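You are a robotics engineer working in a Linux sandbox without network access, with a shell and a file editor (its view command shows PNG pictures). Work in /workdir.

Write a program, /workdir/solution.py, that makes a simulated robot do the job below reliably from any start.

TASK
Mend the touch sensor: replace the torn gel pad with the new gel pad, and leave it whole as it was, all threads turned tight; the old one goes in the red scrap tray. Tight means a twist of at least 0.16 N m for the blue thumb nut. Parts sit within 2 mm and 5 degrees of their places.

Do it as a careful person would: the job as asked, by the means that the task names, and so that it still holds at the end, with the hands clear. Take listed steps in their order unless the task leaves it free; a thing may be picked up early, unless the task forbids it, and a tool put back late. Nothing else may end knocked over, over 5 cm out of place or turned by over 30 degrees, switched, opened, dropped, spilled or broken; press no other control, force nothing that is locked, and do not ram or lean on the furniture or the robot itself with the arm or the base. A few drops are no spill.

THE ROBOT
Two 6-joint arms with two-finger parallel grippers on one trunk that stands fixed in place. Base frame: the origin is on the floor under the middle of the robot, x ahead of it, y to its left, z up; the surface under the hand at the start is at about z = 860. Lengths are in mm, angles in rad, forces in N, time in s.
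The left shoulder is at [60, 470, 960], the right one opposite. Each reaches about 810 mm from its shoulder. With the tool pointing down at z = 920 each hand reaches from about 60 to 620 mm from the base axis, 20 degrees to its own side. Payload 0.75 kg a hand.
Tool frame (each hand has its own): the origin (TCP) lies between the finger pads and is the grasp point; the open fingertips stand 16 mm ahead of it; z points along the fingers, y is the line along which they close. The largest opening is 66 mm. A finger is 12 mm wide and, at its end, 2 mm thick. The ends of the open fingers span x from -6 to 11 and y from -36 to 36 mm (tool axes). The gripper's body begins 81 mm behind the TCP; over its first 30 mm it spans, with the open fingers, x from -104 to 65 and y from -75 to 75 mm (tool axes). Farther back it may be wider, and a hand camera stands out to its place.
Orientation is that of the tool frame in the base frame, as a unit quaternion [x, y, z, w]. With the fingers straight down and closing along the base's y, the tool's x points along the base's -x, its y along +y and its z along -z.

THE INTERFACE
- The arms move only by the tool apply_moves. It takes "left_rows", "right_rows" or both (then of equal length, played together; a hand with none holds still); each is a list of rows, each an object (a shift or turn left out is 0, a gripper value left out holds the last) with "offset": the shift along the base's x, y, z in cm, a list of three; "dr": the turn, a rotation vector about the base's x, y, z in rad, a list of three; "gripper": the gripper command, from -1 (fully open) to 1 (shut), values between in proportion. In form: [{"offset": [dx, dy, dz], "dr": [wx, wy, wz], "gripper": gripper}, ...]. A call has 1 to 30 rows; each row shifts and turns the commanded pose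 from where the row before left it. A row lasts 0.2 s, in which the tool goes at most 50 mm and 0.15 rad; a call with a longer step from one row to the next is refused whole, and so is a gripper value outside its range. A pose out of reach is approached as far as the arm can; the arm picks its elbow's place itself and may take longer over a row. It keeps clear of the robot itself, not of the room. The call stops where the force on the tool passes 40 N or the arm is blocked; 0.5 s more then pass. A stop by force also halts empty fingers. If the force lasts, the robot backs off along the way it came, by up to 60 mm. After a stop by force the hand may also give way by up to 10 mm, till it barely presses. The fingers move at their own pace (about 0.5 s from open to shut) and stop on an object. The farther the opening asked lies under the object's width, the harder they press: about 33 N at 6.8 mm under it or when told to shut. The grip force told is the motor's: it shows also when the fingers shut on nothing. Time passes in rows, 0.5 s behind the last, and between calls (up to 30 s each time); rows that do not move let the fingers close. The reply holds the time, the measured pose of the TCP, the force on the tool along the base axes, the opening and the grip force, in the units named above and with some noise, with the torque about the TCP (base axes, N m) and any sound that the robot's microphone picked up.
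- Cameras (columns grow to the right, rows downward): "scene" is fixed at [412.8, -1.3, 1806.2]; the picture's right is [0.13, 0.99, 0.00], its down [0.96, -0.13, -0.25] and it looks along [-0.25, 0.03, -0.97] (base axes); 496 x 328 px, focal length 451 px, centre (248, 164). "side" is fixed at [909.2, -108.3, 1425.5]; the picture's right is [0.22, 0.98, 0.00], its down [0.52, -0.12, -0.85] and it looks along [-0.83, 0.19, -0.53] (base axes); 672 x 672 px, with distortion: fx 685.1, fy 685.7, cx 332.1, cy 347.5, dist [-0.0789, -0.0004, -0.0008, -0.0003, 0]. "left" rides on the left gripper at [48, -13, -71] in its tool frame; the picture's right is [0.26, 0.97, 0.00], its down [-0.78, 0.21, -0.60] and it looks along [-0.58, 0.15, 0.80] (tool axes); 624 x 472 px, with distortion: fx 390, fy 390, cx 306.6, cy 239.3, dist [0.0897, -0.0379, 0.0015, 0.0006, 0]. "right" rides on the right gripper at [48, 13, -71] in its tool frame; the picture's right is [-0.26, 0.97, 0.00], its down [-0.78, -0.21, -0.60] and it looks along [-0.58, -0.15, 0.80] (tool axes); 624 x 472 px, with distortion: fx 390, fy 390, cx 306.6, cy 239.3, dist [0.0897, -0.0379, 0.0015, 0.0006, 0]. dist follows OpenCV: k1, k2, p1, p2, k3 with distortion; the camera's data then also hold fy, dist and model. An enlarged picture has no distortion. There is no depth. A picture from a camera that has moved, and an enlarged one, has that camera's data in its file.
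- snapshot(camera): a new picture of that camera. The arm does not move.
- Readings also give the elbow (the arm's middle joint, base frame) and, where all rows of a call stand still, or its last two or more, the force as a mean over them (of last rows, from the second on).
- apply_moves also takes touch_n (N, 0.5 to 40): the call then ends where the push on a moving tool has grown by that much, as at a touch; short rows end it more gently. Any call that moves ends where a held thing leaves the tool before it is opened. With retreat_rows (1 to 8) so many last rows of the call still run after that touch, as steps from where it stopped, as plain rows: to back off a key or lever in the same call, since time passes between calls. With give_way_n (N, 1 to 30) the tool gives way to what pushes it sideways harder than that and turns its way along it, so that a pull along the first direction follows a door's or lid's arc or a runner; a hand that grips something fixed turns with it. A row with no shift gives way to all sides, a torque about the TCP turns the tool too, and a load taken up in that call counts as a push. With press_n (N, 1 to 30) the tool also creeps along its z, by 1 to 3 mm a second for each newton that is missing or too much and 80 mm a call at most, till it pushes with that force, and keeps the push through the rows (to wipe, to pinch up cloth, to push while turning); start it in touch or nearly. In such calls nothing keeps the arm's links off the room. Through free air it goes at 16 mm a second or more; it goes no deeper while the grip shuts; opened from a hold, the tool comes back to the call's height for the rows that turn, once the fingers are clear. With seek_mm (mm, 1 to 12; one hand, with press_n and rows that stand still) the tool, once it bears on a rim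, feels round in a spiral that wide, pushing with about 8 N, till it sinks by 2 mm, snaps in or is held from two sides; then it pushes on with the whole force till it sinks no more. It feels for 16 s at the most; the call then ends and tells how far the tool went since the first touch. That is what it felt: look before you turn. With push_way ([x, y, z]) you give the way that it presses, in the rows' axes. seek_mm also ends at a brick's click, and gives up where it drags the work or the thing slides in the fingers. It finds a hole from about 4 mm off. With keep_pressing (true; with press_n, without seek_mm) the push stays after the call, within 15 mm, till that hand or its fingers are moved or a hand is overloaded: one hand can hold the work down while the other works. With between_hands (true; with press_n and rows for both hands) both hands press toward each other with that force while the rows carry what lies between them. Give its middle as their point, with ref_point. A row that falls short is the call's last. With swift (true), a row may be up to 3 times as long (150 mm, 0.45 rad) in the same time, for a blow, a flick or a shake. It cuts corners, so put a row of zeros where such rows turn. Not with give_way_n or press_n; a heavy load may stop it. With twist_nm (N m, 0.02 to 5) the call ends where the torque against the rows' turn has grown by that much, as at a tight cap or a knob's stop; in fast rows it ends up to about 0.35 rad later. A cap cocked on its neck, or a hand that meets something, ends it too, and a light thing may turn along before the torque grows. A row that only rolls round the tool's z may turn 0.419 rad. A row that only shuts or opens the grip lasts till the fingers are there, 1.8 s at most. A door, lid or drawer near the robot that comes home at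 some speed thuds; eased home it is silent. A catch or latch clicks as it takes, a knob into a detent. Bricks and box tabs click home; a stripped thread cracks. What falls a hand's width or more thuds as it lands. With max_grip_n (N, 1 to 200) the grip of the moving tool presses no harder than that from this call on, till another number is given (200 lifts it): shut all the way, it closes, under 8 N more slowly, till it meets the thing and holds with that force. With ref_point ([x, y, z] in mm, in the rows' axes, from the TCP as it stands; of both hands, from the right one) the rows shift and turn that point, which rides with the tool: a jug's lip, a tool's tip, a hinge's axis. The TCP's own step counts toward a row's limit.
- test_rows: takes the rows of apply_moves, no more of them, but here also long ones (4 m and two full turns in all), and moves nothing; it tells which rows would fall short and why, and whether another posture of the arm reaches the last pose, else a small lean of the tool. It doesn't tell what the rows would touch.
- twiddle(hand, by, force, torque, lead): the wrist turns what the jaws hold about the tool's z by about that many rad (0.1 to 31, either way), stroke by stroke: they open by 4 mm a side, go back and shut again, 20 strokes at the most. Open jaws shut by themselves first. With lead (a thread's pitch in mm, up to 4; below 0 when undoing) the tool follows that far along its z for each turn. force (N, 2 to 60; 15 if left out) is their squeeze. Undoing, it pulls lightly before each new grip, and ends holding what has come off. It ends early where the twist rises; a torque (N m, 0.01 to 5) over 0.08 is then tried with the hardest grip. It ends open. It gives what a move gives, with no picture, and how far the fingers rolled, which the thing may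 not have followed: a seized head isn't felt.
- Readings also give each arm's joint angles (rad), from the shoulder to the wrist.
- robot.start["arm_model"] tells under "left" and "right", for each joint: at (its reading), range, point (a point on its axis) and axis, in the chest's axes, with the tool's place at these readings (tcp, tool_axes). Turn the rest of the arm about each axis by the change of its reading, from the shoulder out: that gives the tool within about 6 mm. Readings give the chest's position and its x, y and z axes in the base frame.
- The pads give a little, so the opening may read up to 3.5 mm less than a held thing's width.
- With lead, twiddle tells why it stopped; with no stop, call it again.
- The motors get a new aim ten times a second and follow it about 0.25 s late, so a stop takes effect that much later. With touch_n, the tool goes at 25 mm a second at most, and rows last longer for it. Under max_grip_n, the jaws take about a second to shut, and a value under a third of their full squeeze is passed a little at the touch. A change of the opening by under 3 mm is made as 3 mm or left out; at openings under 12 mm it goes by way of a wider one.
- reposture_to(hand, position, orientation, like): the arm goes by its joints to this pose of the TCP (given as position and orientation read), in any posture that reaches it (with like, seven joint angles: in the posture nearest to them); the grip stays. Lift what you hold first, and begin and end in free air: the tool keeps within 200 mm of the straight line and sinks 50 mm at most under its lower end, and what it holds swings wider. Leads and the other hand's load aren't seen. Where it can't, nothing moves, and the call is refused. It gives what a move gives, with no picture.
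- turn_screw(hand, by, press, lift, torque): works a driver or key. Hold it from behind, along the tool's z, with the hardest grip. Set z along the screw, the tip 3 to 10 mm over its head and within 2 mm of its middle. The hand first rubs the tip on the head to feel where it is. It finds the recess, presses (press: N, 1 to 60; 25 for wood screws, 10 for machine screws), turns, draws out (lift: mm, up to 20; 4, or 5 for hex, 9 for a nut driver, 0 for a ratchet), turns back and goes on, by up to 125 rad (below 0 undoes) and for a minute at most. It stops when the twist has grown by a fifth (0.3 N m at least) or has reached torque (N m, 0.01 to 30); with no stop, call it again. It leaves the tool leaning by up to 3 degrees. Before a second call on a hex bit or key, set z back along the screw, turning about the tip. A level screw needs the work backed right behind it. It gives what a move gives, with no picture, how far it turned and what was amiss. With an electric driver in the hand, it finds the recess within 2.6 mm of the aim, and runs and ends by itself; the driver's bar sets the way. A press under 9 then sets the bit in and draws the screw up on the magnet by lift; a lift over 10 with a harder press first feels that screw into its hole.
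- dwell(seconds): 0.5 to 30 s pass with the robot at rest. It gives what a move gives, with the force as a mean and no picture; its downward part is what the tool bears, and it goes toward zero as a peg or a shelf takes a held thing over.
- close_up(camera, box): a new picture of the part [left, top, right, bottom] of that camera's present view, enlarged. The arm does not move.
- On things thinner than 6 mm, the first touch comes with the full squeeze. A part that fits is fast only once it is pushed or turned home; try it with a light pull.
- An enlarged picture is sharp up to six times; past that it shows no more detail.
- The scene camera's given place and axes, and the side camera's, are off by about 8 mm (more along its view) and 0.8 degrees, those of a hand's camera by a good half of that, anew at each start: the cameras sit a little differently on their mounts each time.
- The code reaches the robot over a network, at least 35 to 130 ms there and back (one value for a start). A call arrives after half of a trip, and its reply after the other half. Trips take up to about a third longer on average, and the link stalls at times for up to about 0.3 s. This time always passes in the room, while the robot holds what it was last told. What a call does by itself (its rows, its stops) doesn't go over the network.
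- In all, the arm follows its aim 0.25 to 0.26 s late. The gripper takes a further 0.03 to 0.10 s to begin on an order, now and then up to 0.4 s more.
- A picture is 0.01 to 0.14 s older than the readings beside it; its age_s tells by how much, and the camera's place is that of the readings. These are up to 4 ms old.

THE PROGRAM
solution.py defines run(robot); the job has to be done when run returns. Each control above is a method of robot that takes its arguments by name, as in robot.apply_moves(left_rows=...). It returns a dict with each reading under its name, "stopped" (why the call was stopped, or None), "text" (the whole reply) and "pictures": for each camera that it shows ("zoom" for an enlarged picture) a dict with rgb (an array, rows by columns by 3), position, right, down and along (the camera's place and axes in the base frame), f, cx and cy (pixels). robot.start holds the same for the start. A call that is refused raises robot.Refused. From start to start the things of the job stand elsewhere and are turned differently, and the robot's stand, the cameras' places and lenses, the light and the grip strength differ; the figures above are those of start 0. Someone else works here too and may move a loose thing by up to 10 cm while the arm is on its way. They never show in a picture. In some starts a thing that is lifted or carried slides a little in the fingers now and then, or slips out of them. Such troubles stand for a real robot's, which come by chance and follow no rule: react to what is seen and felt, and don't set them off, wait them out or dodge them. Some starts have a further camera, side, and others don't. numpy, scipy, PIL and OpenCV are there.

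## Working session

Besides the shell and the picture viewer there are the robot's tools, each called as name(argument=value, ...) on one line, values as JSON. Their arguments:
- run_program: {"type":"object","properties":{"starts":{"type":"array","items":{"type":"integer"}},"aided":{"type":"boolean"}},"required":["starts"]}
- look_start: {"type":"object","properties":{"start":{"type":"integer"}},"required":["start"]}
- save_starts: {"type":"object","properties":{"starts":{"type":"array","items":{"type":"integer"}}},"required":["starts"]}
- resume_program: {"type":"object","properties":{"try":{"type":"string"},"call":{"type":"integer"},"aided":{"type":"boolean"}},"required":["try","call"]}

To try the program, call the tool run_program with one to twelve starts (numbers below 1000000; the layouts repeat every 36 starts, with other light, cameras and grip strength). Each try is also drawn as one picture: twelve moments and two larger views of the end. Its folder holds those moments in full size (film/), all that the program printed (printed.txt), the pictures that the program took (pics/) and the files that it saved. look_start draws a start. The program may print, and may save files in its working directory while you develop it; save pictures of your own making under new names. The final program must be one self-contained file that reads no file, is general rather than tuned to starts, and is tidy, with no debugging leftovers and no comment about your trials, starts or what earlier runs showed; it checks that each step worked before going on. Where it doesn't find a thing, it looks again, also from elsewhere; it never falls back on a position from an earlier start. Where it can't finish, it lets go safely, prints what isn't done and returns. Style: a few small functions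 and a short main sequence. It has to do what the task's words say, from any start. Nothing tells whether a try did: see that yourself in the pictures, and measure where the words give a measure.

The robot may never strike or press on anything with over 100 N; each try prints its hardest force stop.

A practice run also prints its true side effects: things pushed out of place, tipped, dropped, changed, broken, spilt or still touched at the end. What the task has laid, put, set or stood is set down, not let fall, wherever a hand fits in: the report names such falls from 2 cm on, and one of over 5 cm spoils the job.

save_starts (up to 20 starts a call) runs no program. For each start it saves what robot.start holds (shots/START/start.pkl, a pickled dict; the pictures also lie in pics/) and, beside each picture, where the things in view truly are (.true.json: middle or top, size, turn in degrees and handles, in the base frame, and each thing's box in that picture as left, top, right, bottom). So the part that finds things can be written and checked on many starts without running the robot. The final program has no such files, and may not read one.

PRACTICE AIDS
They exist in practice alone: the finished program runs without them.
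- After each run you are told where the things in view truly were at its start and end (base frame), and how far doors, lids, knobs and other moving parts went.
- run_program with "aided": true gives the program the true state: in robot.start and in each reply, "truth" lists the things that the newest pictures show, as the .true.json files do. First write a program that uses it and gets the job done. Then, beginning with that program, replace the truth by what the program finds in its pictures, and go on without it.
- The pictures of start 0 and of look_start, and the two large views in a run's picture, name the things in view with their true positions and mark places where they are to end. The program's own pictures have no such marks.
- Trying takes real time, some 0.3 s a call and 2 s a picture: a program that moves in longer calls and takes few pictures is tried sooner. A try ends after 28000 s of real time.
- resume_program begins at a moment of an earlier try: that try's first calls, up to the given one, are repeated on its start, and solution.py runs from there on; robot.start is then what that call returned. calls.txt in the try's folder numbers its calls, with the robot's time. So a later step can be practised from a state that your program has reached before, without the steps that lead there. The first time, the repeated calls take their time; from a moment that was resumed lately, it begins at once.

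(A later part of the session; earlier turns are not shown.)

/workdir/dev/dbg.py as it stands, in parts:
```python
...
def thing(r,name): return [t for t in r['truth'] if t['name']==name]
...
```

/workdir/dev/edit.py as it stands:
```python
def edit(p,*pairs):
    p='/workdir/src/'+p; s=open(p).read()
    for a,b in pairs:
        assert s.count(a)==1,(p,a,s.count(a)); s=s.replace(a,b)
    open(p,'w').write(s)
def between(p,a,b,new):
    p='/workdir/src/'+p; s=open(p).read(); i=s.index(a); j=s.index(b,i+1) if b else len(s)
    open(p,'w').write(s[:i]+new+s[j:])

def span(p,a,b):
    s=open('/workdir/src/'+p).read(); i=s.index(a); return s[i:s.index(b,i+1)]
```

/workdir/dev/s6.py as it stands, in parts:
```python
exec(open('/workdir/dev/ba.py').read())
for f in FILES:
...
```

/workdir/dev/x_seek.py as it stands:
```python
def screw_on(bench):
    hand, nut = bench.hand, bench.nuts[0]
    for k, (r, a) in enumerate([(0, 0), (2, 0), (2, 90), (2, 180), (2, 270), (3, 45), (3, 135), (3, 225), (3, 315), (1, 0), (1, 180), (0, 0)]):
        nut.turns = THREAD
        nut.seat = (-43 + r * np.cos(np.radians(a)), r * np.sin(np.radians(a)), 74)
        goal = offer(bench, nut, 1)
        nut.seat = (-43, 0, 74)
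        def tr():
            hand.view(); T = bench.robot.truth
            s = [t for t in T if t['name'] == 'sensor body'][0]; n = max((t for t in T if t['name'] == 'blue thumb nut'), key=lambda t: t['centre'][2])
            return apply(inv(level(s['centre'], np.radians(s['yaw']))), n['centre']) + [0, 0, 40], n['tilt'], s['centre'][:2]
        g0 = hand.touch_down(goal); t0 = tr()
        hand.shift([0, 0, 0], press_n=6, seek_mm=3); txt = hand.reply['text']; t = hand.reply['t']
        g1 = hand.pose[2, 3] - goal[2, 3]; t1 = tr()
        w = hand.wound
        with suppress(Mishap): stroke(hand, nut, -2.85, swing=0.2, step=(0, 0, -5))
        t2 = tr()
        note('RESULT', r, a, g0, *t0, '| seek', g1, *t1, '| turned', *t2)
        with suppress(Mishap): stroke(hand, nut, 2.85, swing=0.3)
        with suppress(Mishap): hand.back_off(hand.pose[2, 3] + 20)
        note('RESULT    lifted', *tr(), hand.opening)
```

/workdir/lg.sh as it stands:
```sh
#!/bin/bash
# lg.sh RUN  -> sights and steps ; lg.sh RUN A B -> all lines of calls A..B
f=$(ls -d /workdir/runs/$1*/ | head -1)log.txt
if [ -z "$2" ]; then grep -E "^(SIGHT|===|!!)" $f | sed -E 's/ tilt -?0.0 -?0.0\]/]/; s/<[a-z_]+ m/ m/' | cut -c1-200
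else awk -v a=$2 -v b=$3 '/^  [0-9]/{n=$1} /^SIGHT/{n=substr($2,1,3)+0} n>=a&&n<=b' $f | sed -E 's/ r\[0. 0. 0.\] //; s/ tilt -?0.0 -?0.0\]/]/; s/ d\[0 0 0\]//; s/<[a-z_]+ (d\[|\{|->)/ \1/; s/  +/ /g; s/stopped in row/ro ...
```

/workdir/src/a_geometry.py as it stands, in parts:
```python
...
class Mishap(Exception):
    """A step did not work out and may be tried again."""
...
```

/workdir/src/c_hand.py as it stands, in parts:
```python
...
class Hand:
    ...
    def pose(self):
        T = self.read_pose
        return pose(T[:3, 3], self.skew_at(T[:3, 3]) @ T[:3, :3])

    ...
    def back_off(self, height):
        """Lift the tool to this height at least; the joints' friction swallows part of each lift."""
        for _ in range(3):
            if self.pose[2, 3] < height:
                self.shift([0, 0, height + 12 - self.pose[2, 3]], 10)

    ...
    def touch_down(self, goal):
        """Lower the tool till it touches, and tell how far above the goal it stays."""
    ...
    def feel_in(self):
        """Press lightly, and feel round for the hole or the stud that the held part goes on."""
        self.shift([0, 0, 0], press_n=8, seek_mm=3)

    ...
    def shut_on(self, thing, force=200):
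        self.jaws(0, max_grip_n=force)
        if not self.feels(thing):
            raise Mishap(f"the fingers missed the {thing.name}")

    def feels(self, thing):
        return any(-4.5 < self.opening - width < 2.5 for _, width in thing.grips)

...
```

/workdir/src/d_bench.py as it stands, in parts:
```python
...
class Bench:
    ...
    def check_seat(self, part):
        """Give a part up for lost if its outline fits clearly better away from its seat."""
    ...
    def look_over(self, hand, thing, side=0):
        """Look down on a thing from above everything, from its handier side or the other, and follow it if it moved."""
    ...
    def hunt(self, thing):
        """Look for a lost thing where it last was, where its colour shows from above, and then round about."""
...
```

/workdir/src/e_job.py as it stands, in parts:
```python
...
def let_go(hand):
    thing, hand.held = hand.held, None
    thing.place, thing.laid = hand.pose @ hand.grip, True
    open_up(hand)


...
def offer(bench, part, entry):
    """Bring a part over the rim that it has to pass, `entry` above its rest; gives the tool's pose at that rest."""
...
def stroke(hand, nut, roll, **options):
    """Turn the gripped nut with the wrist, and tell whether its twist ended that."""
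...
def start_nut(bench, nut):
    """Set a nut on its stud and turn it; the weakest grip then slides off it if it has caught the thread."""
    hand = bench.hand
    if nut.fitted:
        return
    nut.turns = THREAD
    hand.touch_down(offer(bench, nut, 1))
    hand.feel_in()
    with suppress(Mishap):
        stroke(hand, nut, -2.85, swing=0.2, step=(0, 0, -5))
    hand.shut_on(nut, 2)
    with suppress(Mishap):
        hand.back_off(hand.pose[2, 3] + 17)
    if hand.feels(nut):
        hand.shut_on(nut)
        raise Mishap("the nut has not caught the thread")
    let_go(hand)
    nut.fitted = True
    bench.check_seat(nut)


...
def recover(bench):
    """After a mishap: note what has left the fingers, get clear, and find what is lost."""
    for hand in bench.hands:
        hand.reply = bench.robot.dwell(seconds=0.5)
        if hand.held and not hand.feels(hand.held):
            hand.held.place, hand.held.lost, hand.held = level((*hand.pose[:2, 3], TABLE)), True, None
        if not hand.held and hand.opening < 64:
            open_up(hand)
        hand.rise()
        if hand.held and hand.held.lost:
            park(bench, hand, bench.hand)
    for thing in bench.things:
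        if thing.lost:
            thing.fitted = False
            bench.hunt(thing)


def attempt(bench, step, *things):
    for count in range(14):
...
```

```bash
cd /workdir && grep -E "^(===|!!)" runs/037_start188/log.txt | cut -c1-200; grep -E "^(===|!!)" runs/037_start183/log.txt | cut -c1-200;  grep -E "^(===|!!)" runs/037_start192/log.txt | cut -c1-200; cat dev/harness.py
```

```text
=== STEP 0 find the things (call 0)
=== STEP 1 undo the first nut (call 13)
=== STEP 2 undo the second nut (call 145)
=== STEP 3 take the bezel off (call 245)
=== STEP 4 put the torn pad in the tray (call 274)
=== STEP 5 fit the new pad (call 304)
=== STEP 6 put the bezel on (call 375)
=== STEP 7 screw the nuts on tight (call 421)
!! Trouble: the right hand stopped in row 1 (right hand): the held thing left the tool; the commanded pose is now the measured one
!! cpu 3.6 before jaws<reach_round<take
!! Trouble: the right hand stopped in row 3 (right hand): the held thing left the tool; the commanded pose is now the measured one
!! cpu 3.6 before jaws<reach_round<take
!! Trouble: the sensor is not where it was
!! Trouble: the right hand stopped in row 7 (right hand): the held thing left the tool; the commanded pose is now the measured one
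!! cpu 4.0 before jaws<reach_round<take
!! cpu 2.6 before offer<start_nut<screw_on
=== STEP 8 put the sensor back (call 810)
!! The sensor is mended.
=== END (call 810)
=== STEP 0 find the things (call 0)
=== STEP 1 undo the first nut (call 12)
=== STEP 2 undo the second nut (call 152)
=== STEP 3 take the bezel off (call 262)
=== STEP 4 put the torn pad in the tray (call 291)
=== STEP 5 fit the new pad (call 322)
!! cpu 13.1 before jaws<reach_round<take
=== STEP 6 put the bezel on (call 357)
=== STEP 7 screw the nuts on tight (call 403)
!! Trouble: the nut is not where it was
!! cpu 4.7 before move<travel<look_over
!! cpu 4.4 before jaws<reach_round<take
!! Trouble: the nut does not sit in its place
!! cpu 5.2 before jaws<reach_round<take
=== STEP 8 put the sensor back (call 812)
!! The sensor is mended.
=== END (call 831)
=== STEP 0 find the things (call 0)
=== STEP 1 undo the first nut (call 13)
=== STEP 2 undo the second nut (call 118)
=== STEP 3 take the bezel off (call 230)
!! Trouble: the left hand stopped in row 3 (left hand): the held thing left the tool; the commanded pose is now the measured one
!! cpu 5.0 before jaws<reach_round<take
=== STEP 4 put the torn pad in the tray (call 283)
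=== STEP 5 fit the new pad (call 314)
!! cpu 7.3 before jaws<reach_round<take
=== STEP 6 put the bezel on (call 352)
=== STEP 7 screw the nuts on tight (call 392)
!! Trouble: the left hand stopped in row 1 (left hand): the held thing left the tool; the commanded pose is now the measured one
!! cpu 4.8 before jaws<reach_round<take
=== STEP 8 put the sensor back (call 788)
!! The sensor is mended.
=== END (call 788)


# ================================================================ development harness
import pickle, sys, traceback, time
np.set_printoptions(precision=1, suppress=True, linewidth=250)
_log = open('log.txt', 'w'); _pic = [0]
def note(*a): print(*[round(float(x), 2) if isinstance(x, (float, np.floating)) else x for x in a], file=_log, flush=True)
def brief(T): return f"[{T[0,3]:.1f} {T[1,3]:.1f} {T[2,3]-860:.1f} yaw {np.degrees(yaw_of(T)):.1f} tilt {np.degrees(T[0,2]):.1f} {np.degrees(T[1,2]):.1f}]"
def callers():
    f, names = sys._getframe(2), []
    while f and len(names) < 3:
        if f.f_code.co_name not in ('play', 'shift', '<lambda>', 'call', 'call2', 'wrapped'): names.append(f.f_code.co_name)
        f = f.f_back
    return '<'.join(names)
_cpu = [time.process_time()]
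class Proxy:
    def __init__(self, robot, start, count): self._r, self.start, self.Refused, self.count, self.truth = robot, start, robot.Refused, count, None
    def __getattr__(self, name):
        def call(**kw):
            cpu = time.process_time() - _cpu[0]
            if cpu > 2.5: note(f'!! cpu {cpu:.1f} before {callers()}')
            try: return call2(**kw)
            finally: _cpu[0] = time.process_time()
        def call2(**kw):
            r = getattr(self._r, name)(**kw); self.count += 1; self.truth = r.get('truth')
            if name == 'snapshot': return r
            for h in ('left', 'right'):
                if h + '_rows' in kw or kw.get('hand') == h:
                    rows = kw.get(h + '_rows', []); g = lambda k: np.array(r[f'{h}_{k}'])
                    off = 10 * np.sum([x.get('offset', [0, 0, 0]) for x in rows], 0); dr = np.sum([x.get('dr', [0, 0, 0]) for x in rows], 0)
                    R = Rotation.from_quat(g('orientation')).as_matrix(); opts = {k: v for k, v in kw.items() if not k.endswith('_rows')}
                    more = ' | '.join(l for l in r['text'].split('\n') if l and not l.startswith(('left', 'right', 'chest', 't:')))
                    note(f"  {self.count} t{r['t']:.0f} {h[0]} {callers()} d{off} r{np.degrees(dr)} {opts or ''} -> p{g('position') - [0,0,876]} z{np.degrees(R[:2,2])} q{g('joint angles')[6]:.2f} f{g('contact_force')} tz{g('wrist_torque')[2]:.2f} w{g('gripper_width')} g{g('finger_force')}", more[:230])
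            return r
        return call
_fits = []
_locate = View.locate
def locate(self, shape, starts, shifts, doubt, *a, **kw):
    T, m = _locate(self, shape, starts, shifts, doubt, *a, **kw)
    _fits.append(dict(view=self, place=self.place, shape=shape, starts=starts, shifts=shifts, doubt=doubt, T=T, match=m, free=self.free.copy())); return T, m
View.locate = locate
def overlay(fits, name):
    im = fits[-1]['view'].rgb[:, :, ::-1].copy()
    best = {}
    for k in fits:
        key = id(k['shape'][0]), len(k['shape']), k['shifts'].shape if len(best) == 0 else 0
        if key not in best or k['match'] > best[key]['match']: best[key] = k
    for k in best.values():
        v = k['view']
        if isinstance(k['shape'][0], Finger): continue
        free, v.free, place, v.place = v.free, k['free'], v.place, k['place']; _, pix, n, seen = v.outline(k['shape'], k['T'], 1.2); v.free, v.place = free, place
        if seen.any():
            off, st = v.edge_near(pix[seen], n[seen], 2)
            for (u, w), g in zip(pix[seen], (abs(off) < 1) & (st > .054)): cv2.circle(im, (int(u + .5), int(w + .5)), 0 if g else 1, (0, 255, 255) if g else (0, 0, 255), -1)
    cv2.imwrite(name + '.jpg', im, [1, 92])
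_sight = Bench.sight
def sight(self, hand, thing, *a, **kw):
    del _fits[:]; before = thing.place
    try: return _sight(self, hand, thing, *a, **kw)
    finally:
        if _fits:
            name = f"{self.robot.count:03d}_{thing.name.replace(' ', '_')}"; overlay(_fits, name); v = _fits[-1]['view']
            pickle.dump(dict(rgb=v.rgb, place=v.place, focal=v.focal, centre=v.centre, dist=v.distortion, tool=v.tool, w=hand.opening, thing=thing.name, held=hand.held and hand.held.name,
                fitted=[t.fitted for t in self.things], truth=self.robot.truth, fits=[{k: x for k, x in f.items() if k not in ('view', 'shape')} for f in _fits if not isinstance(f['shape'][0], Finger)]), open(name + '.pkl', 'wb'))
            note(f"SIGHT {name} {callers()} m", [round(float(f['match']), 2) for f in _fits], brief(thing.place), 'moved', (thing.place - before)[:3, 3], 'skew', np.degrees(Rotation.from_matrix(hand.skew).as_rotvec()),
                 *(('grip', hand.grip[:3, 3], 'tilt', np.degrees(hand.grip[:2, 2])) if hand.held else ()))
            if self.robot.truth: note('   truth', *[f"{t['name'][:9]} {t['centre']} {t['yaw']} {t['tilt']};" for t in self.robot.truth if t['name'] in ('sensor body', 'bezel', 'blue thumb nut', 'gel pad', 'torn gel pad')])
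Bench.sight = sight
_check = Bench.check_seat
def check_seat(self, part):
    ok = False
    try: _check(self, part); ok = True
    finally:
        k = _fits[-1]
        if k['shape'] is part.shape:
            before = k['starts'][0]; seated = k['view'].fit(part.shape, before, [0.3, 0.3, 0.15, 0.003, 0.003, 0.01], (3, 2))[1]
            if not ok: overlay([k], f"{self.robot.count:03d}_seat_{part.name.replace(' ', '_')}")
            d = inv(before) @ k['T']; note(f"SIGHT {self.robot.count:03d}_seat {part.name} m", seated, k['match'], 'off', d[:3, 3], 'tilt', np.degrees(d[:2, 2]))
Bench.check_seat = check_seat
def dump(bench):
    return dict(count=bench.robot.count, things=[{k: v for k, v in t.__dict__.items() if k in ("place", "lost", "turns", "fitted", "misses", "laid")} for t in bench.things],
        hands=[dict({k: v for k, v in h.__dict__.items() if k in ('skew', 'aim', 'mount', 'grip')}, held=bench.things.index(h.held) if h.held else None) for h in bench.hands],
        bench={k: v for k, v in bench.__dict__.items() if isinstance(v, (np.ndarray, float, int)) or k == 'blocked'}, hand=bench.hands.index(bench.hand) if bench.hand else None, start=bench.robot.start)
def restore(robot, k):
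    bench = Bench(Proxy(robot, k['start'], k['count'])); bench.__dict__.update(k['bench'])
    reply = robot.start if 'left_position' in robot.start else bench.robot.dwell(seconds=.5)
    for t, d in zip(bench.things, k['things']): t.__dict__.update(d)
    for h, d in zip(bench.hands, k['hands']): h.__dict__.update(d); h.held = None if d['held'] is None else bench.things[d['held']]; h.reply = reply
    bench.hand = None if k['hand'] is None else bench.hands[k['hand']]
    return bench
def zoom(bench, p, tag, half=55):
    pic = bench.robot.start['pictures'].get('side')
    if pic:
        u, v = np.clip(View(pic, camera_place(pic)).project(np.array([p], float))[0], half, 672 - half)
        r = bench.robot.close_up(camera='side', box=[int(u - half), int(v - half), int(u + half), int(v + half)])
        cv2.imwrite(f'{bench.robot.count:03d}_side_{tag}.jpg', r['pictures']['zoom']['rgb'][:, :, ::-1], [1, 92])
_print = print
def print(*a, **kw):
    if 'file' not in kw: note('!!', *a)
    _print(*a, **kw)
def run(robot):
    first = 0
    if RESUME: first = RESUME[1]; bench = restore(robot, pickle.load(open(f'/workdir/runs/{RESUME[0]}/ck{first}.pkl', 'rb')))
    else: bench = Bench(Proxy(robot, {k: v for k, v in robot.start.items() if k != 'truth'}, 0))
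    try:
        for i, (name, *step) in enumerate(plan(bench)):
            if i < first: continue
            pickle.dump(dump(bench), open(f'ck{i}.pkl', 'wb')); note(f'=== STEP {i} {name} (call {bench.robot.count})')
            if i == STOP: return
            if not attempt(bench, *step): print('Not done:', name); break
        else: print('The sensor is mended.')
        pickle.dump(dump(bench), open('ck99.pkl', 'wb')); note(f'=== END (call {bench.robot.count})')
        EXTRA(bench)
        attempt(bench, retire)
    except Exception: print(traceback.format_exc()[-900:])
```

```bash
cd /workdir && ./lg.sh 037_start188 436 520 230 | cut -c1-230 | head -100
```

```text
 436 t579 r jaws<shut_on<reach_round{'max_grip_n': 200} -> p[ 459. -314.8 3.4] z[-0.4 -2.8] q0.23 f[ 1.4 -0.6 4.1] tz0.00 w20.2 g33.3 
 437 t581 r take<fetch d[ 0. 0. 35.] -> p[ 456.6 -316.4 26.9] z[-1.6 -3.5] q0.22 f[ 0.5 0.1 -3.5] tz0.01 w20.2 g32.8 
 438 t584 r move<rise d[ 0. 0. 104.1] r[-2.1 1.5 0.1] -> p[ 461.5 -316. 130.6] z[-3.1 -5.2] q0.21 f[ 0.9 -0.6 -2.5] tz-0.01 w20.2 g33.5 
 439 t586 r move<travel d[-80.8 188.5 4.4] r[ 2.4 -0.9 26.4] -> p[ 379. -127.6 145.7] z[ 0.9 -3. ] q0.19 f[-3.9 -4.1 -2.3] tz-0.01 w20.2 g32.5 
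SIGHT 440_sensor look_over<offer<start_nut m [1.0, 0.77] [377.5 -83.4 0.4 yaw 127.0] moved [-2. 1. -1.] skew [ 1.2 -1.3 0. ] grip [-2.2 -0.1 19.6] tilt [ 0.1 -0.8]
 441 t588 r move<travel d[ 22.5 8.8 -32.7] r[-1.2 0.1 -0.1] -> p[ 400. -119.6 112.2] z[ 0.3 -4.2] q0.17 f[-3. -4.5 -1.2] tz-0.03 w20.0 g32.9 
SIGHT 442_sensor offer<start_nut<screw_on m [1.0, 0.76] [376.9 -84.4 0.4 yaw 127.0] moved [-0.6 -0.9 0. ] skew [ 1.2 -1.1 0. ] grip [-2.1 -0.1 19.4] tilt [-0.3 -0.5]
 443 t589 r offer<start_nut d[0. 0. 0.] r[ 0. 0. -0.1] -> p[ 400.2 -119.5 112.3] z[ 0.4 -4.2] q0.17 f[-4.3 -4.2 -1. ] tz-0.03 w20.0 g33.2 
 444 t590 r glide<offer d[ 0.5 0.4 -7.2] -> p[ 402.3 -116.8 108.8] z[ 0.8 -3.6] q0.18 f[-0.3 0.7 2.3] tz0.00 w20.0 g33.0 
 445 t591 r glide<offer d[-1. -1.5 -5.5] -> p[ 401.1 -118.3 100.1] z[ 0.6 -3.9] q0.18 f[2.2 2.2 0.7] tz0.01 w20.0 g33.0 
 446 t592 r glide<offer d[-0.1 -0.5 -1. ] -> p[ 400.8 -118.9 97.4] z[ 0.5 -3.9] q0.18 f[1.9 2.6 1.2] tz0.01 w20.0 g33.3 
SIGHT 447_sensor offer<start_nut<screw_on m [0.99, 0.8] [376.6 -84.5 0.4 yaw 127.2] moved [-0.3 -0.1 -0. ] skew [ 1.2 -1.1 0. ] grip [-2.1 -0.2 19.5] tilt [-0.4 -0.1]
 448 t595 r offer<start_nut d[0. 0. 0.] r[0. 0. 0.2] -> p[ 400.8 -119.1 97. ] z[ 0.4 -4.1] q0.17 f[-0.6 0.3 0.1] tz-0.03 w20.0 g32.9 
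 449 t596 r glide<offer d[-0.1 0.1 -4.8] -> p[ 400.8 -119.1 94.2] z[ 0.5 -4.1] q0.17 f[1.3 1.6 1.5] tz0.00 w20.0 g33.1 
 450 t596 r glide<offer d[-0.1 0.1 -4. ] -> p[ 401.3 -118.6 92.2] z[ 0.7 -3.9] q0.17 f[1.3 1.9 1.7] tz0.01 w20.0 g33.4 
 451 t597 r glide<offer d[-0.4 -0.3 -3.2] -> p[ 400.7 -119.2 87.6] z[ 0.6 -3.9] q0.17 f[2.2 1.9 1.2] tz-0.01 w20.0 g32.7 
 452 t598 r touch_down<start_nut d[ 0. 0. -21.6]{'touch_n': 5} -> p[ 399.7 -119.4 84. ] z[ 0.5 -3.9] q0.18 f[-3.3 -3.7 -1.7] tz0.00 w19.8 g33.1 row 4 the force on the tool changed by as much as was asked; the commanded pose now li
 453 t616 r feel_in<start_nut d[0. 0. 0.]{'press_n': 8, 'seek_mm': 3} -> p[ 395.4 -125.8 83.6] z[ 1. -3.] q0.16 f[ 8.6 10.7 9. ] tz0.04 w19.7 g33.3 the right tool went since the first touch: [-4.6, -6.4, -0.2]
 454 t619 r roll<stroke d[ 0. 0. -5.] r[ 1. -6.8 -153.7] -> p[ 397. -124.2 83.4] z[ 0.6 -0.3] q2.82 f[11.3 12.6 11.2] tz0.02 w19.7 g33.6 
 455 t621 r jaws<shut_on<start_nut{'max_grip_n': 2} -> p[ 394.6 -130.3 78. ] z[-0.2 -1.5] q2.83 f[1.5 2.7 2.4] tz0.01 w20.6 g2.9 
 456 t622 r back_off<start_nut d[ 0. 0. 29.] -> p[ 393.1 -134.8 95.3] z[-1.6 -2.9] q2.83 f[-1.7 -1.3 -1.8] tz-0.02 w19.7 g0.0 
 457 t623 r jaws<shut_on<start_nut{'max_grip_n': 200} -> p[ 393.5 -134.5 96.4] z[-1.7 -2.8] q2.83 f[-0.7 -1.5 -1.7] tz-0.01 w0.0 g23.8 row 1 the held thing left the tool; the commanded pose is now the measured one
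!! Trouble: the right hand row 1 the held thing left the tool; the commanded pose is now the measured one
 460 t626 r jaws<open_up<recover{'max_grip_n': 200} -> p[ 393.6 -134.6 96.5] z[-1.6 -2.9] q2.83 f[-0.2 -0.5 -0.2] tz0.01 w13.0 g0.0 
 461 t628 r open_up<recover d[ 1. 0.8 35. ] -> p[ 394.4 -134.1 129.5] z[-1.8 -3. ] q2.83 f[-3.4 -3.7 -1.9] tz0.00 w13.0 g0.0 
 462 t630 r jaws<open_up -> p[ 394.5 -134.1 129.9] z[-1.8 -3. ] q2.83 f[-1.6 -1.8 -1. ] tz0.01 w65.9 g0.0 
 463 t632 r roll<travel d[0. 0. 0.] r[ 6. 10.1 208.7] -> p[ 395.2 -134.3 133.2] z[-2.8 -4.7] q-0.81 f[-3.3 -3.8 -0.3] tz0.00 w65.9 g0.0 
 464 t633 r move<travel d[ -1.6 -25.4 1.8] r[ 1.1 -1.7 -2.5] -> p[ 394. -156.8 126.3] z[-2.1 -4.4] q-0.81 f[5.2 5.2 0.4] tz-0.01 w65.9 g0.2 
SIGHT 465_nut look_over<hunt<recover m [0.32, 0.39, 0.47, 0.45, 0.5, 0.3, 1.0, 0.78, 1.0] [396.2 -128.8 80.6 yaw -86.9] moved [ 2.6 5.9 80.6] skew [ 1.2 -1.1 0. ]
!! cpu 3.6 before jaws<reach_round<take
 466 t638 r jaws<reach_round -> p[ 393.7 -157.2 126.2] z[-2.1 -4.4] q-0.81 f[6.3 5.8 1.9] tz0.02 w65.9 g0.0 
 467 t639 r roll<travel d[0. 0. 0.] r[ -0.1 -2.6 -90.7] -> p[ 394.1 -157.7 126.3] z[-2.8 -2.9] q0.76 f[4.6 4.4 0.2] tz0.01 w65.9 g0.0 
 468 t640 r move<travel d[-22.9 27.5 8.7] r[0.1 0. 3.8] -> p[ 369.6 -131.4 136.8] z[-2.2 -2.7] q0.78 f[-1.8 -2.1 -2. ] tz0.00 w65.9 g0.1 
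SIGHT 469_nut look_over<reach_round<take m [1.0] [395.8 -126.9 80.2 yaw -90.8] moved [-0.4 2. -0.4] skew [ 1.2 -1.1 0. ]
 470 t642 r jaws<reach_round -> p[ 369.5 -131. 138.1] z[-2.3 -2.6] q0.78 f[-0.5 -1.3 -2.4] tz0.03 w35.0 g0.1 
 471 t643 r roll<travel d[0. 0. 0.] r[-0.1 1.7 58.2] -> p[ 370.3 -132.8 142.1] z[-1.7 -3.2] q-0.23 f[-2.5 -3.3 -2.6] tz0.01 w35.0 g0.1 
 472 t644 r move<travel d[ 25.5 5.9 -17.1] r[ 0. 0. -2.1] -> p[ 395.1 -126.7 127.4] z[-1.6 -3.3] q-0.23 f[-4.4 -4.8 -1.3] tz0.00 w35.0 g0.0 
 473 t645 r move<travel d[ 0.7 -0.2 -20.2] -> p[ 396.2 -125.3 110.7] z[-1.2 -2.9] q-0.23 f[0.9 0.4 2.2] tz-0.03 w35.0 g0.0 
SIGHT 474_nut reach_round<take<fetch m [0.91] [396.3 -128.3 79.8 yaw -93.9] moved [ 0.5 -1.4 -0.4] skew [ 1.2 -1.1 0. ]
 475 t646 r glide<reach_round d[ 0.1 -2.1 -12.9] -> p[ 395.9 -127.2 95.6] z[-1.3 -3. ] q-0.23 f[0.8 0.7 2.2] tz-0.01 w35.0 g0.0 
 476 t647 r glide<reach_round d[ 0.3 -0.7 -5.4] -> p[ 395.7 -127.9 89.7] z[-1.3 -3. ] q-0.23 f[2.6 0.9 2.4] tz-0.02 w35.0 g0.0 
 477 t648 r glide<reach_round d[ 0.4 -0.2 -4. ] -> p[ 396.1 -128.4 87.1] z[-1.3 -3. ] q-0.23 f[0.4 1.5 2. ] tz0.00 w35.0 g0.0 
 478 t648 r glide<reach_round d[ 0.1 0.1 -2.3] -> p[ 396.5 -128. 85.8] z[-1.2 -2.8] q-0.23 f[ 0. -0.2 1.8] tz0.00 w35.0 g0.0 
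 479 t649 r reach_round<take d[0. 0. 2.] -> p[ 396.4 -128.2 85.5] z[-1.3 -2.8] q-0.23 f[-0.2 0.1 1.4] tz-0.01 w35.0 g0.0 
 480 t650 r jaws<shut_on<reach_round{'max_grip_n': 200} -> p[ 396.1 -128. 85.4] z[-1.3 -2.8] q-0.23 f[-0.9 -0.6 2.7] tz-0.05 w19.8 g32.8 
 481 t652 r take<fetch d[ 0. 0. 35.] -> p[ 393. -128. 106.1] z[-2.8 -4.1] q-0.24 f[ -6.4 -3.7 -15.5] tz0.01 w20.2 g33.0 
 482 t654 r move<rise d[ 0. 0. 24.9] r[-2.5 2.9 0.4] -> p[ 397.5 -129. 143.8] z[-4.3 -5.8] q-0.24 f[ 0.4 -0.8 1.2] tz0.00 w0.0 g26.0 row 3 the held thing left the tool; the commanded pose is now the measured one
!! Trouble: the right hand row 3 the held thing left the tool; the commanded pose is now the measured one
 485 t657 r jaws<open_up<recover{'max_grip_n': 200} -> p[ 397.4 -129. 143.7] z[-4.4 -5.9] q-0.24 f[-0.2 0.3 -0.1] tz0.00 w13.0 g0.1 
 486 t659 r open_up<recover d[ 2.7 2.6 34.8] -> p[ 399.6 -126.4 181.6] z[-4.1 -5.5] q-0.24 f[-5.1 -6. -3.5] tz0.04 w13.0 g0.3 
 487 t661 r jaws<open_up -> p[ 399.5 -126.5 182.7] z[-4.1 -5.5] q-0.24 f[-4.7 -4.7 -3.7] tz-0.02 w65.6 g0.1 
 488 t662 r move<travel d[ -2.1 -27.5 -47.7] r[ 5.2 -2.2 30.4] -> p[ 398.3 -152.4 124.6] z[-1.1 -2. ] q-0.81 f[4.8 5.4 1.7] tz0.03 w65.6 g0.1 
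SIGHT 489_nut look_over<hunt<recover m [0.34, 0.39, 0.43, 0.39, 0.36, 0.42, 0.99, 0.47] [407.6 -159.0 79.6 yaw 54.6] moved [ 10.2 -30. 79.6] skew [ 1.2 -1.1 0. ]
!! cpu 3.6 before jaws<reach_round<take
 490 t667 r jaws<reach_round -> p[ 398.1 -152.7 125.1] z[-1.1 -2. ] q-0.81 f[4.2 3.6 0.8] tz-0.02 w65.6 g0.0 
 491 t669 r roll<travel d[0. 0. 0.] r[ -0.1 -3.6 -126.6] -> p[ 397.1 -154.8 131.4] z[-0.4 -3.6] q1.41 f[-2.5 -1.9 -1.3] tz-0.02 w65.6 g0.0 
 492 t670 r move<travel d[-9.9 10.3 3.6] r[ 0. -0.1 1.3] -> p[ 387.4 -144.2 133.2] z[-0.1 -3.4] q1.42 f[-0.7 -2.3 -2.6] tz0.00 w65.6 g0.1 
SIGHT 493_nut look_over<reach_round<take m [1.0] [406.7 -157.2 80.0 yaw 50.5] moved [-0.9 1.8 0.5] skew [ 1.2 -1.1 0. ]
 494 t671 r jaws<reach_round -> p[ 387.5 -144.3 135.6] z[-0.2 -3.6] q1.42 f[-4.2 -2.9 -1.6] tz-0.01 w34.6 g0.1 
 495 t673 r roll<travel d[0. 0. 0.] r[ -0.1 4.4 149.7] -> p[ 386.2 -143.4 128.2] z[-1.7 -1.9] q-1.20 f[ 0.1 -0.1 -2.7] tz0.00 w34.6 g0.0 
 496 t674 r move<travel d[ 20.5 -13.8 -3.2] r[ 0.1 -0.1 -3.9] -> p[ 407. -160.7 132.8] z[-1.2 -1.3] q-1.20 f[-3.4 -2.8 -1.8] tz0.01 w34.6 g0.1 
 497 t675 r move<travel d[ -0.3 3.5 -25.8] -> p[ 408.2 -156.1 112.7] z[-0.5 -0.8] q-1.19 f[0.6 0. 0.9] tz0.02 w34.6 g0.1 
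SIGHT 498_nut reach_round<take<fetch m [1.0] [407.1 -159.3 79.5 yaw 47.2] moved [ 0.4 -2. -0.5] skew [ 1.2 -1.1 0. ]
 499 t676 r glide<reach_round d[ -0.8 -2.2 -14.1] -> p[ 407.3 -157.1 97.8] z[-0.5 -0.8] q-1.19 f[-0.6 0.5 2.1] tz0.04 w34.6 g0.0 
 500 t677 r glide<reach_round d[-0.2 -1.5 -6.7] -> p[ 405.9 -158. 90. ] z[-0.6 -0.8] q-1.19 f[0.9 1. 1.8] tz0.03 w34.6 g0.1 
 501 t678 r glide<reach_round d[ 0.8 -0.9 -4. ] -> p[ 406.7 -158.3 87.5] z[-0.5 -0.7] q-1.19 f[ 0.6 -0.2 2.1] tz-0.01 w34.6 g0.1 
 502 t679 r glide<reach_round d[ 0.3 -0.7 -2.3] -> p[ 406.4 -158.9 84.6] z[-0.5 -0.8] q-1.19 f[0.8 1.4 1.4] tz0.03 w34.6 g0.0 
 503 t680 r reach_round<take d[0. 0. 2.] -> p[ 406.8 -159.4 84.4] z[-0.5 -0.8] q-1.19 f[-1.9 -1.1 -0.2] tz0.00 w34.6 g0.1 
 504 t681 r jaws<shut_on<reach_round{'max_grip_n': 200} -> p[ 406.3 -159.3 84.5] z[-0.7 -0.9] q-1.20 f[-1.7 -0.7 4.4] tz-0.03 w19.7 g32.9 
 505 t683 r take<fetch d[ 0. 0. 35.] -> p[ 401.9 -158. 104.2] z[-2.4 -1.9] q-1.20 f[ -4.5 -2.4 -13.8] tz0.04 w19.8 g32.5 
 506 t684 r move<rise d[ 0. 0. 26.8] r[-0.3 2.4 0.6] -> p[ 406.7 -161.9 132. ] z[-4.6 -3. ] q-1.21 f[ -4.9 -4. -17.6] tz0.00 w19.8 g32.7 
 507 t686 r roll<travel d[0. 0. 0.] r[ -3.4 -2.6 -79.4] -> p[ 405.8 -157.1 131.1] z[-3.4 -3.2] q0.17 f[ -0.6 0.2 -14.7] tz0.01 w19.7 g33.2 
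 508 t687 r move<travel d[-28. 29.6 3.9] r[ 0.4 -2.3 5.6] -> p[ 380.2 -129.3 125.9] z[-1.5 -4.1] q0.19 f[ 7. 6.5 -7.7] tz-0.04 w19.7 g33.1 
SIGHT 509_sensor look_over<offer<start_nut m [0.58, 0.16] [376.6 -84.5 0.4 yaw 127.2] moved [0. 0. 0.] skew [ 1.2 -1.1 0. ] grip [ 0.1 -0.3 25.7] tilt [-12.5 0.7]
!! Trouble: the sensor is not where it was
 512 t691 r move<travel d[-2.7 2.3 9.1] -> p[ 377.8 -129.3 130.7] z[-1.8 -4.5] q0.19 f[ 0.2 0.1 -16.9] tz0.01 w19.7 g33.3 
SIGHT 513_sensor look_over<hunt<recover m [0.97, 0.2] [376.6 -84.5 0.4 yaw 127.2] moved [0. 0. 0.] skew [ 1.2 -1.1 0. ] grip [ 3. 0.2 24.4] tilt [-24.6 -0.6]
 514 t694 r roll<travel d[0. 0. 0.] r[ -0.2 4.5 155. ] -> p[ 376.5 -129.4 144.2] z[-3. -3.6] q-2.52 f[ -5.8 -7.2 -17.6] tz0.00 w19.7 g32.7 
 515 t695 r move<travel d[-5. 83.2 -8. ] r[ 1.7 -1.6 5.8] -> p[372.9 -45.8 133.3] z[-1.4 -2.4] q-2.52 f[ -7.3 -11.1 -18.4] tz0.01 w19.7 g33.0 
SIGHT 516_sensor look_over<hunt<recover m [1.0, 0.19, 0.32] [376.6 -84.5 0.4 yaw 127.2] moved [0. 0. 0.] skew [ 1.2 -1.1 0. ] grip [ 5.6 0.3 23.7] tilt [-33.9 -0.8]
 517 t698 r roll<travel d[0. 0. 0.] r[ 4.3 0.5 -144.3] -> p[373.5 -43.2 135.8] z[ 1.1 -0.5] q-0.18 f[1. 2.3 0.1] tz-0.05 w0.0 g25.6 row 7 the held thing left the tool; the commanded pose is now the measured one
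!! Trouble: the right hand row 7 the held thing left the tool; the commanded pose is now the measured one
 520 t702 r jaws<open_up<recover{'max_grip_n': 200} -> p[373.4 -43.8 137.8] z[ 1. -0.6] q-0.18 f[-4.4 -6.6 -2.8] tz0.00 w13.0 g0.0 
```

```bash
cd /workdir && cp -r src src_037 && cat > /tmp/e.py <<'EOF'
import sys; sys.path.insert(0,'/workdir/dev')
from edit import *
edit('e_job.py',
('''    hand.touch_down(offer(bench, nut, 1))
    hand.feel_in()
    with suppress(Mishap):
        stroke(hand, nut, -2.85, swing=0.2, step=(0, 0, -5))
    hand.shut_on(nut, 2)
    with suppress(Mishap):
        hand.back_off(hand.pose[2, 3] + 17)
    if hand.feels(nut):
        hand.shut_on(nut)
        raise Mishap("the nut has not caught the thread")
    let_go(hand)
    nut.fitted = True
    bench.check_seat(nut)
''','''    goal = offer(bench, nut, 1)
    hand.touch_down(goal)
    hand.feel_in()
    with suppress(Mishap):
        stroke(hand, nut, -2.85, swing=0.2, step=(0, 0, -5))
    hand.shut_on(nut, 2)
    with suppress(Mishap):
        hand.back_off(goal[2, 3] + 15)
        hand.shut_on(nut)
    if hand.opening > 15:
        raise Mishap("the nut has not caught the thread")
    let_go(hand)
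    nut.fitted = True
    bench.look_over(hand, bench.sensor)
    bench.check_seat(nut)
'''),
('''            thing.fitted = False
            bench.hunt(thing)
''','''            thing.fitted = False
            if thing in bench.nuts:  # it may be on its stud, and have dragged the sensor along
                bench.look_over(bench.hand, bench.sensor)
            bench.hunt(thing)
'''))
EOF
python3 /tmp/e.py; grep -h -A3 "jaws<shut_on<start_nut.*'max_grip_n': 2}" runs/037_*/log.txt | grep -v "^--" | grep -E "start_nut" | sed -E 's/^ +//; s/ r\[0. 0. 0.\]//; s/ z\[[^]]*\]//; s/ tz[-0-9.]*//; s/  +/ /g' | cut -c1-175 | head -80
```

```text
491 t628 l jaws<shut_on<start_nut d[0 0 0] {'max_grip_n': 2} -> p[305.4 22.7 77.8] q-2.85 f[-1. -7.6 5. ] w20.9 g3.9 
492 t629 l back_off<start_nut<screw_on d[ 0. 0. 29.] -> p[304.6 28. 92.8] q-2.85 f[-8.7 1.6 -2. ] w20.7 g4.5 
493 t630 l back_off<start_nut<screw_on d[ 0. 0. 14.] -> p[321.5 38. 100.1] q-2.85 f[-1.4 3.1 -1.8] w0.0 g19.3 stopped in row 1 (left hand): the held thing left the tool; the c
531 t689 l jaws<shut_on<start_nut d[0 0 0] {'max_grip_n': 2} -> p[339.4 107.1 76.7] q-2.85 f[ 1.1 -3.5 3.9] w20.7 g2.9 
532 t690 l back_off<start_nut<screw_on d[ 0. 0. 29.] -> p[341.8 112.8 92.9] q-2.85 f[-0.8 0.7 -1. ] w13.9 g0.0 stopped in row 3 (left hand): the held thing left the tool; the 
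534 t693 l open_up<let_go<start_nut d[ 1.2 -0.5 35. ] -> p[342. 112.2 121.6] q-2.85 f[-0.5 1. -2.2] w26.9 g0.1 
467 t613 l jaws<shut_on<start_nut d[0 0 0] {'max_grip_n': 2} -> p[382.9 70.8 78.9] q-2.84 f[ 0.6 -1.5 2.8] w20.7 g2.7 
468 t615 l back_off<start_nut<screw_on d[ 0. 0. 29.] -> p[381.8 73.1 94.2] q-2.85 f[-1.5 1.8 -1.4] w12.9 g0.1 stopped in row 3 (left hand): the held thing left the tool; the c
470 t618 l open_up<let_go<start_nut d[ 0.2 -0.9 35. ] -> p[381.4 73.5 132.6] q-2.85 f[-5.2 7.1 -2.4] w25.7 g0.1 
519 t687 l jaws<shut_on<start_nut d[0 0 0] {'max_grip_n': 2} -> p[432.8 144.6 73.2] q-2.85 f[-1. 1. 5.] w20.7 g2.4 
520 t688 l back_off<start_nut<screw_on d[ 0. 0. 29.] -> p[429.6 146.8 86.3] q-2.85 f[-2.9 1.2 -6. ] w20.7 g3.4 
521 t690 l back_off<start_nut<screw_on d[ 0. 0. 15.9] -> p[434.8 146.7 107. ] q-2.85 f[ 0.9 -0.9 -0.3] w0.0 g26.3 stopped in row 2 (left hand): the held thing left the tool; t
466 t620 l jaws<shut_on<start_nut d[0 0 0] {'max_grip_n': 2} -> p[391.1 80.8 82.1] q-2.88 f[-4.6 1.7 4.1] w20.5 g5.2 
467 t622 l back_off<start_nut<screw_on d[ 0. 0. 29.] -> p[399. 86.8 100.1] q-2.88 f[ 1.1 -0.7 0.3] w9.6 g0.0 stopped in row 3 (left hand): the held thing left the tool; the co
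469 t624 l open_up<let_go<start_nut d[ 1.2 -0.8 35. ] -> p[400.1 85.9 137. ] q-2.88 f[-4.6 5.8 -2.4] w22.1 g0.0 
514 t695 l jaws<shut_on<start_nut d[0 0 0] {'max_grip_n': 2} -> p[437.1 152.8 73.5] q-2.84 f[-0.8 7. 7. ] w20.5 g2.5 
515 t696 l back_off<start_nut<screw_on d[ 0. 0. 29.] -> p[434.4 151.6 86.6] q-2.85 f[-0.7 8.3 -0.4] w20.8 g3.4 
516 t698 l back_off<start_nut<screw_on d[ 0. 0. 15.9] -> p[423.5 135.6 104.7] q-2.85 f[ 0.1 -1.3 0.6] w12.9 g0.1 stopped in row 2 (left hand): the held thing left the tool; th
555 t792 l jaws<shut_on<start_nut d[0 0 0] {'max_grip_n': 2} -> p[401.2 70.3 76.9] q-2.85 f[ 3.5 -2.5 4. ] w20.8 g3.8 stops so far: 2, the hardest at 47 N
556 t793 l back_off<start_nut<screw_on d[ 0. 0. 29.] -> p[393.1 67.9 94. ] q-2.85 f[-4.1 4.6 -2.2] w19.9 g0.0 stops so far: 2, the hardest at 47 N
557 t794 l jaws<shut_on<start_nut d[0 0 0] {'max_grip_n': 200} -> p[390.9 65.4 94.2] q-2.86 f[ 4.2 -4.1 2.4] w0.0 g25.6 stops so far: 2, the hardest at 47 N | stopped in row 1
602 t872 l jaws<shut_on<start_nut d[0 0 0] {'max_grip_n': 2} -> p[357.7 146.6 77.6] q-2.86 f[ 0.8 -2.3 4.9] w20.6 g3.5 stops so far: 2, the hardest at 47 N
603 t873 l back_off<start_nut<screw_on d[ 0. 0. 29.] -> p[354.6 149.5 91.3] q-2.86 f[-1.7 0.9 -1.7] w20.7 g3.6 stops so far: 2, the hardest at 47 N
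604 t874 l back_off<start_nut<screw_on d[ 0. 0. 15.3] -> p[357. 149.3 98.8] q-2.86 f[-0.7 1. -1.7] w0.0 g12.4 stops so far: 2, the hardest at 47 N | stopped in row 1 (left han
475 t602 l jaws<shut_on<start_nut d[0 0 0] {'max_grip_n': 2} -> p[374.2 187.2 76.9] q-2.84 f[1.8 0.9 5.1] w20.7 g3.3 
476 t603 l back_off<start_nut<screw_on d[ 0. 0. 29.] -> p[369.1 188.9 90.1] q-2.84 f[-1.4 3.4 -5.9] w20.7 g3.7 
477 t604 l back_off<start_nut<screw_on d[ 0. 0. 15.8] -> p[368.4 186.4 104.9] q-2.84 f[ 1.6 -1.2 -1.5] w12.7 g0.1 stopped in row 2 (left hand): the held thing left the tool; t
517 t669 l jaws<shut_on<start_nut d[0 0 0] {'max_grip_n': 2} -> p[458.1 219.7 74.8] q-2.84 f[0. 2. 4.7] w20.7 g2.5 
518 t670 l back_off<start_nut<screw_on d[ 0. 0. 29.] -> p[454.3 220.8 89.7] q-2.84 f[-4. 2.3 -3.8] w20.8 g3.3 
519 t671 l back_off<start_nut<screw_on d[ 0. 0. 14.1] -> p[453.8 214.9 104. ] q-2.83 f[-1. 0.2 -2.1] w9.8 g0.0 stopped in row 2 (left hand): the held thing left the tool; the 
468 t637 r jaws<shut_on<start_nut d[0 0 0] {'max_grip_n': 2} -> p[ 377.8 -122.8 75. ] q2.81 f[ 1.1 -1.1 6.2] w20.5 g3.3 
469 t639 r back_off<start_nut<screw_on d[ 0. 0. 29.] -> p[ 374.7 -127.4 86.8] q2.82 f[-1.6 -3.2 -4.8] w20.8 g3.6 
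470 t640 r back_off<start_nut<screw_on d[ 0. 0. 17.2] -> p[ 374.5 -124.3 103.6] q2.82 f[ 0.8 1.1 -0.2] w13.7 g0.0 stopped in row 2 (right hand): the held thing left the tool; 
549 t750 r jaws<shut_on<start_nut d[0 0 0] {'max_grip_n': 2} -> p[341.1 -40.4 74.3] q2.85 f[-3.8 1.5 7.7] w20.5 g2.3 
550 t752 r back_off<start_nut<screw_on d[ 0. 0. 29.] -> p[343.6 -44.7 90.2] q2.85 f[-8.6 -4.8 -5.4] w20.8 g3.6 
551 t753 r back_off<start_nut<screw_on d[ 0. 0. 13.1] -> p[357.8 -52.3 107.3] q2.85 f[-1. -1.8 -1.1] w0.0 g0.1 stopped in row 2 (right hand): the held thing left the tool; the
489 t663 l jaws<shut_on<start_nut d[0 0 0] {'max_grip_n': 2} -> p[353.9 49.3 71.7] q-2.85 f[ 2.2 -1.2 6.2] w20.6 g4.0 
490 t665 l back_off<start_nut<screw_on d[ 0. 0. 29.] -> p[347.9 51.1 82. ] q-2.85 f[-1.7 5.3 -5. ] w20.6 g3.0 
491 t667 l back_off<start_nut<screw_on d[ 0. 0. 18.7] -> p[347.9 49.3 104.6] q-2.85 f[ 3.4 -4.6 2.5] w0.0 g20.7 stopped in row 2 (left hand): the held thing left the tool; the
534 t734 l jaws<shut_on<start_nut d[0 0 0] {'max_grip_n': 2} -> p[315.6 129.8 75.1] q-2.85 f[2.6 0.4 3.9] w20.6 g2.9 
535 t735 l back_off<start_nut<screw_on d[ 0. 0. 29.] -> p[310.7 132.8 86.9] q-2.85 f[-1.3 2.7 -5.6] w20.6 g3.3 
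536 t736 l back_off<start_nut<screw_on d[ 0. 0. 17.2] -> p[309.3 130.1 103.6] q-2.85 f[ 0.7 -1.2 -1.7] w12.8 g0.0 stopped in row 2 (left hand): the held thing left the tool; t
455 t621 r jaws<shut_on<start_nut d[0 0 0] {'max_grip_n': 2} -> p[ 394.6 -130.3 78. ] q2.83 f[1.5 2.7 2.4] w20.6 g2.9 
456 t622 r back_off<start_nut<screw_on d[ 0. 0. 29.] -> p[ 393.1 -134.8 95.3] q2.83 f[-1.7 -1.3 -1.8] w19.7 g0.0 
457 t623 r jaws<shut_on<start_nut d[0 0 0] {'max_grip_n': 200} -> p[ 393.5 -134.5 96.4] q2.83 f[-0.7 -1.5 -1.7] w0.0 g23.8 stopped in row 1 (right hand): the held thing left t
567 t779 r jaws<shut_on<start_nut d[0 0 0] {'max_grip_n': 2} -> p[307.7 -37. 76.8] q2.85 f[-0.2 0.9 3.3] w20.6 g2.6 
568 t780 r back_off<start_nut<screw_on d[ 0. 0. 29.] -> p[306.7 -40.6 92.2] q2.85 f[-2.9 -4.6 -5.2] w20.6 g2.6 
569 t782 r back_off<start_nut<screw_on d[ 0. 0. 13.6] -> p[308.2 -39.6 106.4] q2.84 f[1.3 0.7 1.3] w0.0 g21.0 stopped in row 2 (right hand): the held thing left the tool; the 
432 t552 l jaws<shut_on<start_nut d[0 0 0] {'max_grip_n': 2} -> p[436.3 113.7 75. ] q-2.85 f[-2.4 -0.6 4.8] w20.7 g3.2 
433 t553 l back_off<start_nut<screw_on d[ 0. 0. 29.] -> p[434.5 114.5 92.3] q-2.85 f[-7.1 3.7 -5. ] w20.7 g3.5 
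434 t554 l jaws<shut_on<start_nut d[0 0 0] {'max_grip_n': 200} -> p[441.7 121.3 93.8] q-2.85 f[ 2.9 -2.1 1.6] w0.0 g25.9 stopped in row 1 (left hand): the held thing left the 
477 t619 l jaws<shut_on<start_nut d[0 0 0] {'max_grip_n': 2} -> p[446.7 201.8 83.3] q-2.85 f[ 2.8 -1.5 1.2] w20.7 g2.8 
478 t620 l back_off<start_nut<screw_on d[ 0. 0. 29.] -> p[442.6 203.5 102.5] q-2.85 f[-0.5 0. -1.5] w10.5 g0.0 stopped in row 3 (left hand): the held thing left the tool; the 
480 t623 l open_up<let_go<start_nut d[ 3.2 -2.1 34.8] -> p[445.2 201.3 138.6] q-2.85 f[-4.8 3.5 -2.8] w23.8 g0.0 
458 t605 l jaws<shut_on<start_nut d[0 0 0] {'max_grip_n': 2} -> p[406. 142.2 78.9] q-2.88 f[ 0.2 -3.4 2.7] w20.6 g3.9 
459 t606 l back_off<start_nut<screw_on d[ 0. 0. 29.] -> p[404.5 148.4 94.5] q-2.88 f[-1.9 1.6 -1.6] w19.7 g0.0 
460 t607 l back_off<start_nut<screw_on d[ 0. 0. 13.4] -> p[407.5 151.3 98.5] q-2.88 f[-0.7 1.7 -1.1] w5.4 g0.1 stopped in row 1 (left hand): the held thing left the tool; the 
505 t674 l jaws<shut_on<start_nut d[0 0 0] {'max_grip_n': 2} -> p[463.7 207.5 75.8] q-2.86 f[0.2 3. 4.1] w20.6 g2.2 
506 t675 l back_off<start_nut<screw_on d[ 0. 0. 29.] -> p[461.2 208.2 91.3] q-2.86 f[-3.1 6.4 -2.4] w20.7 g2.8 
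507 t676 l back_off<start_nut<screw_on d[ 0. 0. 13.5] -> p[459.1 202.1 101.2] q-2.86 f[-0.6 1.2 -1. ] w1.0 g0.0 stopped in row 2 (left hand): the held thing left the tool; the
509 t707 l jaws<shut_on<start_nut d[0 0 0] {'max_grip_n': 2} -> p[364.1 51.7 79.6] q-2.88 f[-0.3 -5. 5.8] w20.6 g3.5 
510 t709 l back_off<start_nut<screw_on d[ 0. 0. 29.] -> p[370.6 59.6 97.1] q-2.88 f[ 0. 0.7 -0.2] w13.9 g0.1 stopped in row 3 (left hand): the held thing left the tool; the co
512 t711 l open_up<let_go<start_nut d[-0.3 -1.8 35. ] -> p[371.3 59.2 135.4] q-2.88 f[-4.5 6.1 -3.5] w26.9 g0.0 
551 t773 l jaws<shut_on<start_nut d[0 0 0] {'max_grip_n': 2} -> p[342.7 142.4 76.9] q-2.83 f[ 1.3 -0.6 4.3] w20.6 g2.8 
552 t774 l back_off<start_nut<screw_on d[ 0. 0. 29.] -> p[339.1 144.5 91. ] q-2.83 f[ 0.2 1.7 -6.2] w20.8 g2.7 
553 t775 l back_off<start_nut<screw_on d[ 0. 0. 14.9] -> p[341.4 142.8 106.5] q-2.83 f[ 1.5 -1.1 -2.4] w10.9 g0.0 stopped in row 2 (left hand): the held thing left the tool; t
495 t641 l jaws<shut_on<start_nut d[0 0 0] {'max_grip_n': 2} -> p[390.6 79.8 78.7] q-2.84 f[-0.3 -2. 4.6] w20.5 g2.4 
496 t642 l back_off<start_nut<screw_on d[ 0. 0. 29.] -> p[388.9 81.4 92.7] q-2.83 f[-5.8 6.8 -5.3] w20.8 g2.3 
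497 t643 l back_off<start_nut<screw_on d[ 0. 0. 15.] -> p[393.3 83.6 108.6] q-2.83 f[ 1.9 -3.8 1.5] w0.0 g24.1 stopped in row 2 (left hand): the held thing left the tool; the 
541 t710 l jaws<shut_on<start_nut d[0 0 0] {'max_grip_n': 2} -> p[354.4 165.7 75.6] q-2.84 f[ 1.1 -1.6 5.6] w20.8 g2.4 
542 t711 l back_off<start_nut<screw_on d[ 0. 0. 29.] -> p[351.4 168.1 88.3] q-2.83 f[-1.9 0.8 -0.5] w20.8 g2.5 
543 t713 l back_off<start_nut<screw_on d[ 0. 0. 16.3] -> p[353.5 169.5 105.9] q-2.83 f[ 0.7 -1.2 -1.1] w9.9 g0.1 stopped in row 2 (left hand): the held thing left the tool; th
```

```bash
cd /workdir && cat > /tmp/e.py <<'EOF'
import sys; sys.path.insert(0,'/workdir/dev')
from edit import *
edit('e_job.py',('    if hand.opening > 15:\n','    if hand.feels(nut):\n'))
EOF
python3 /tmp/e.py && ./build.sh None None
```

```text
1342 solution.py
```

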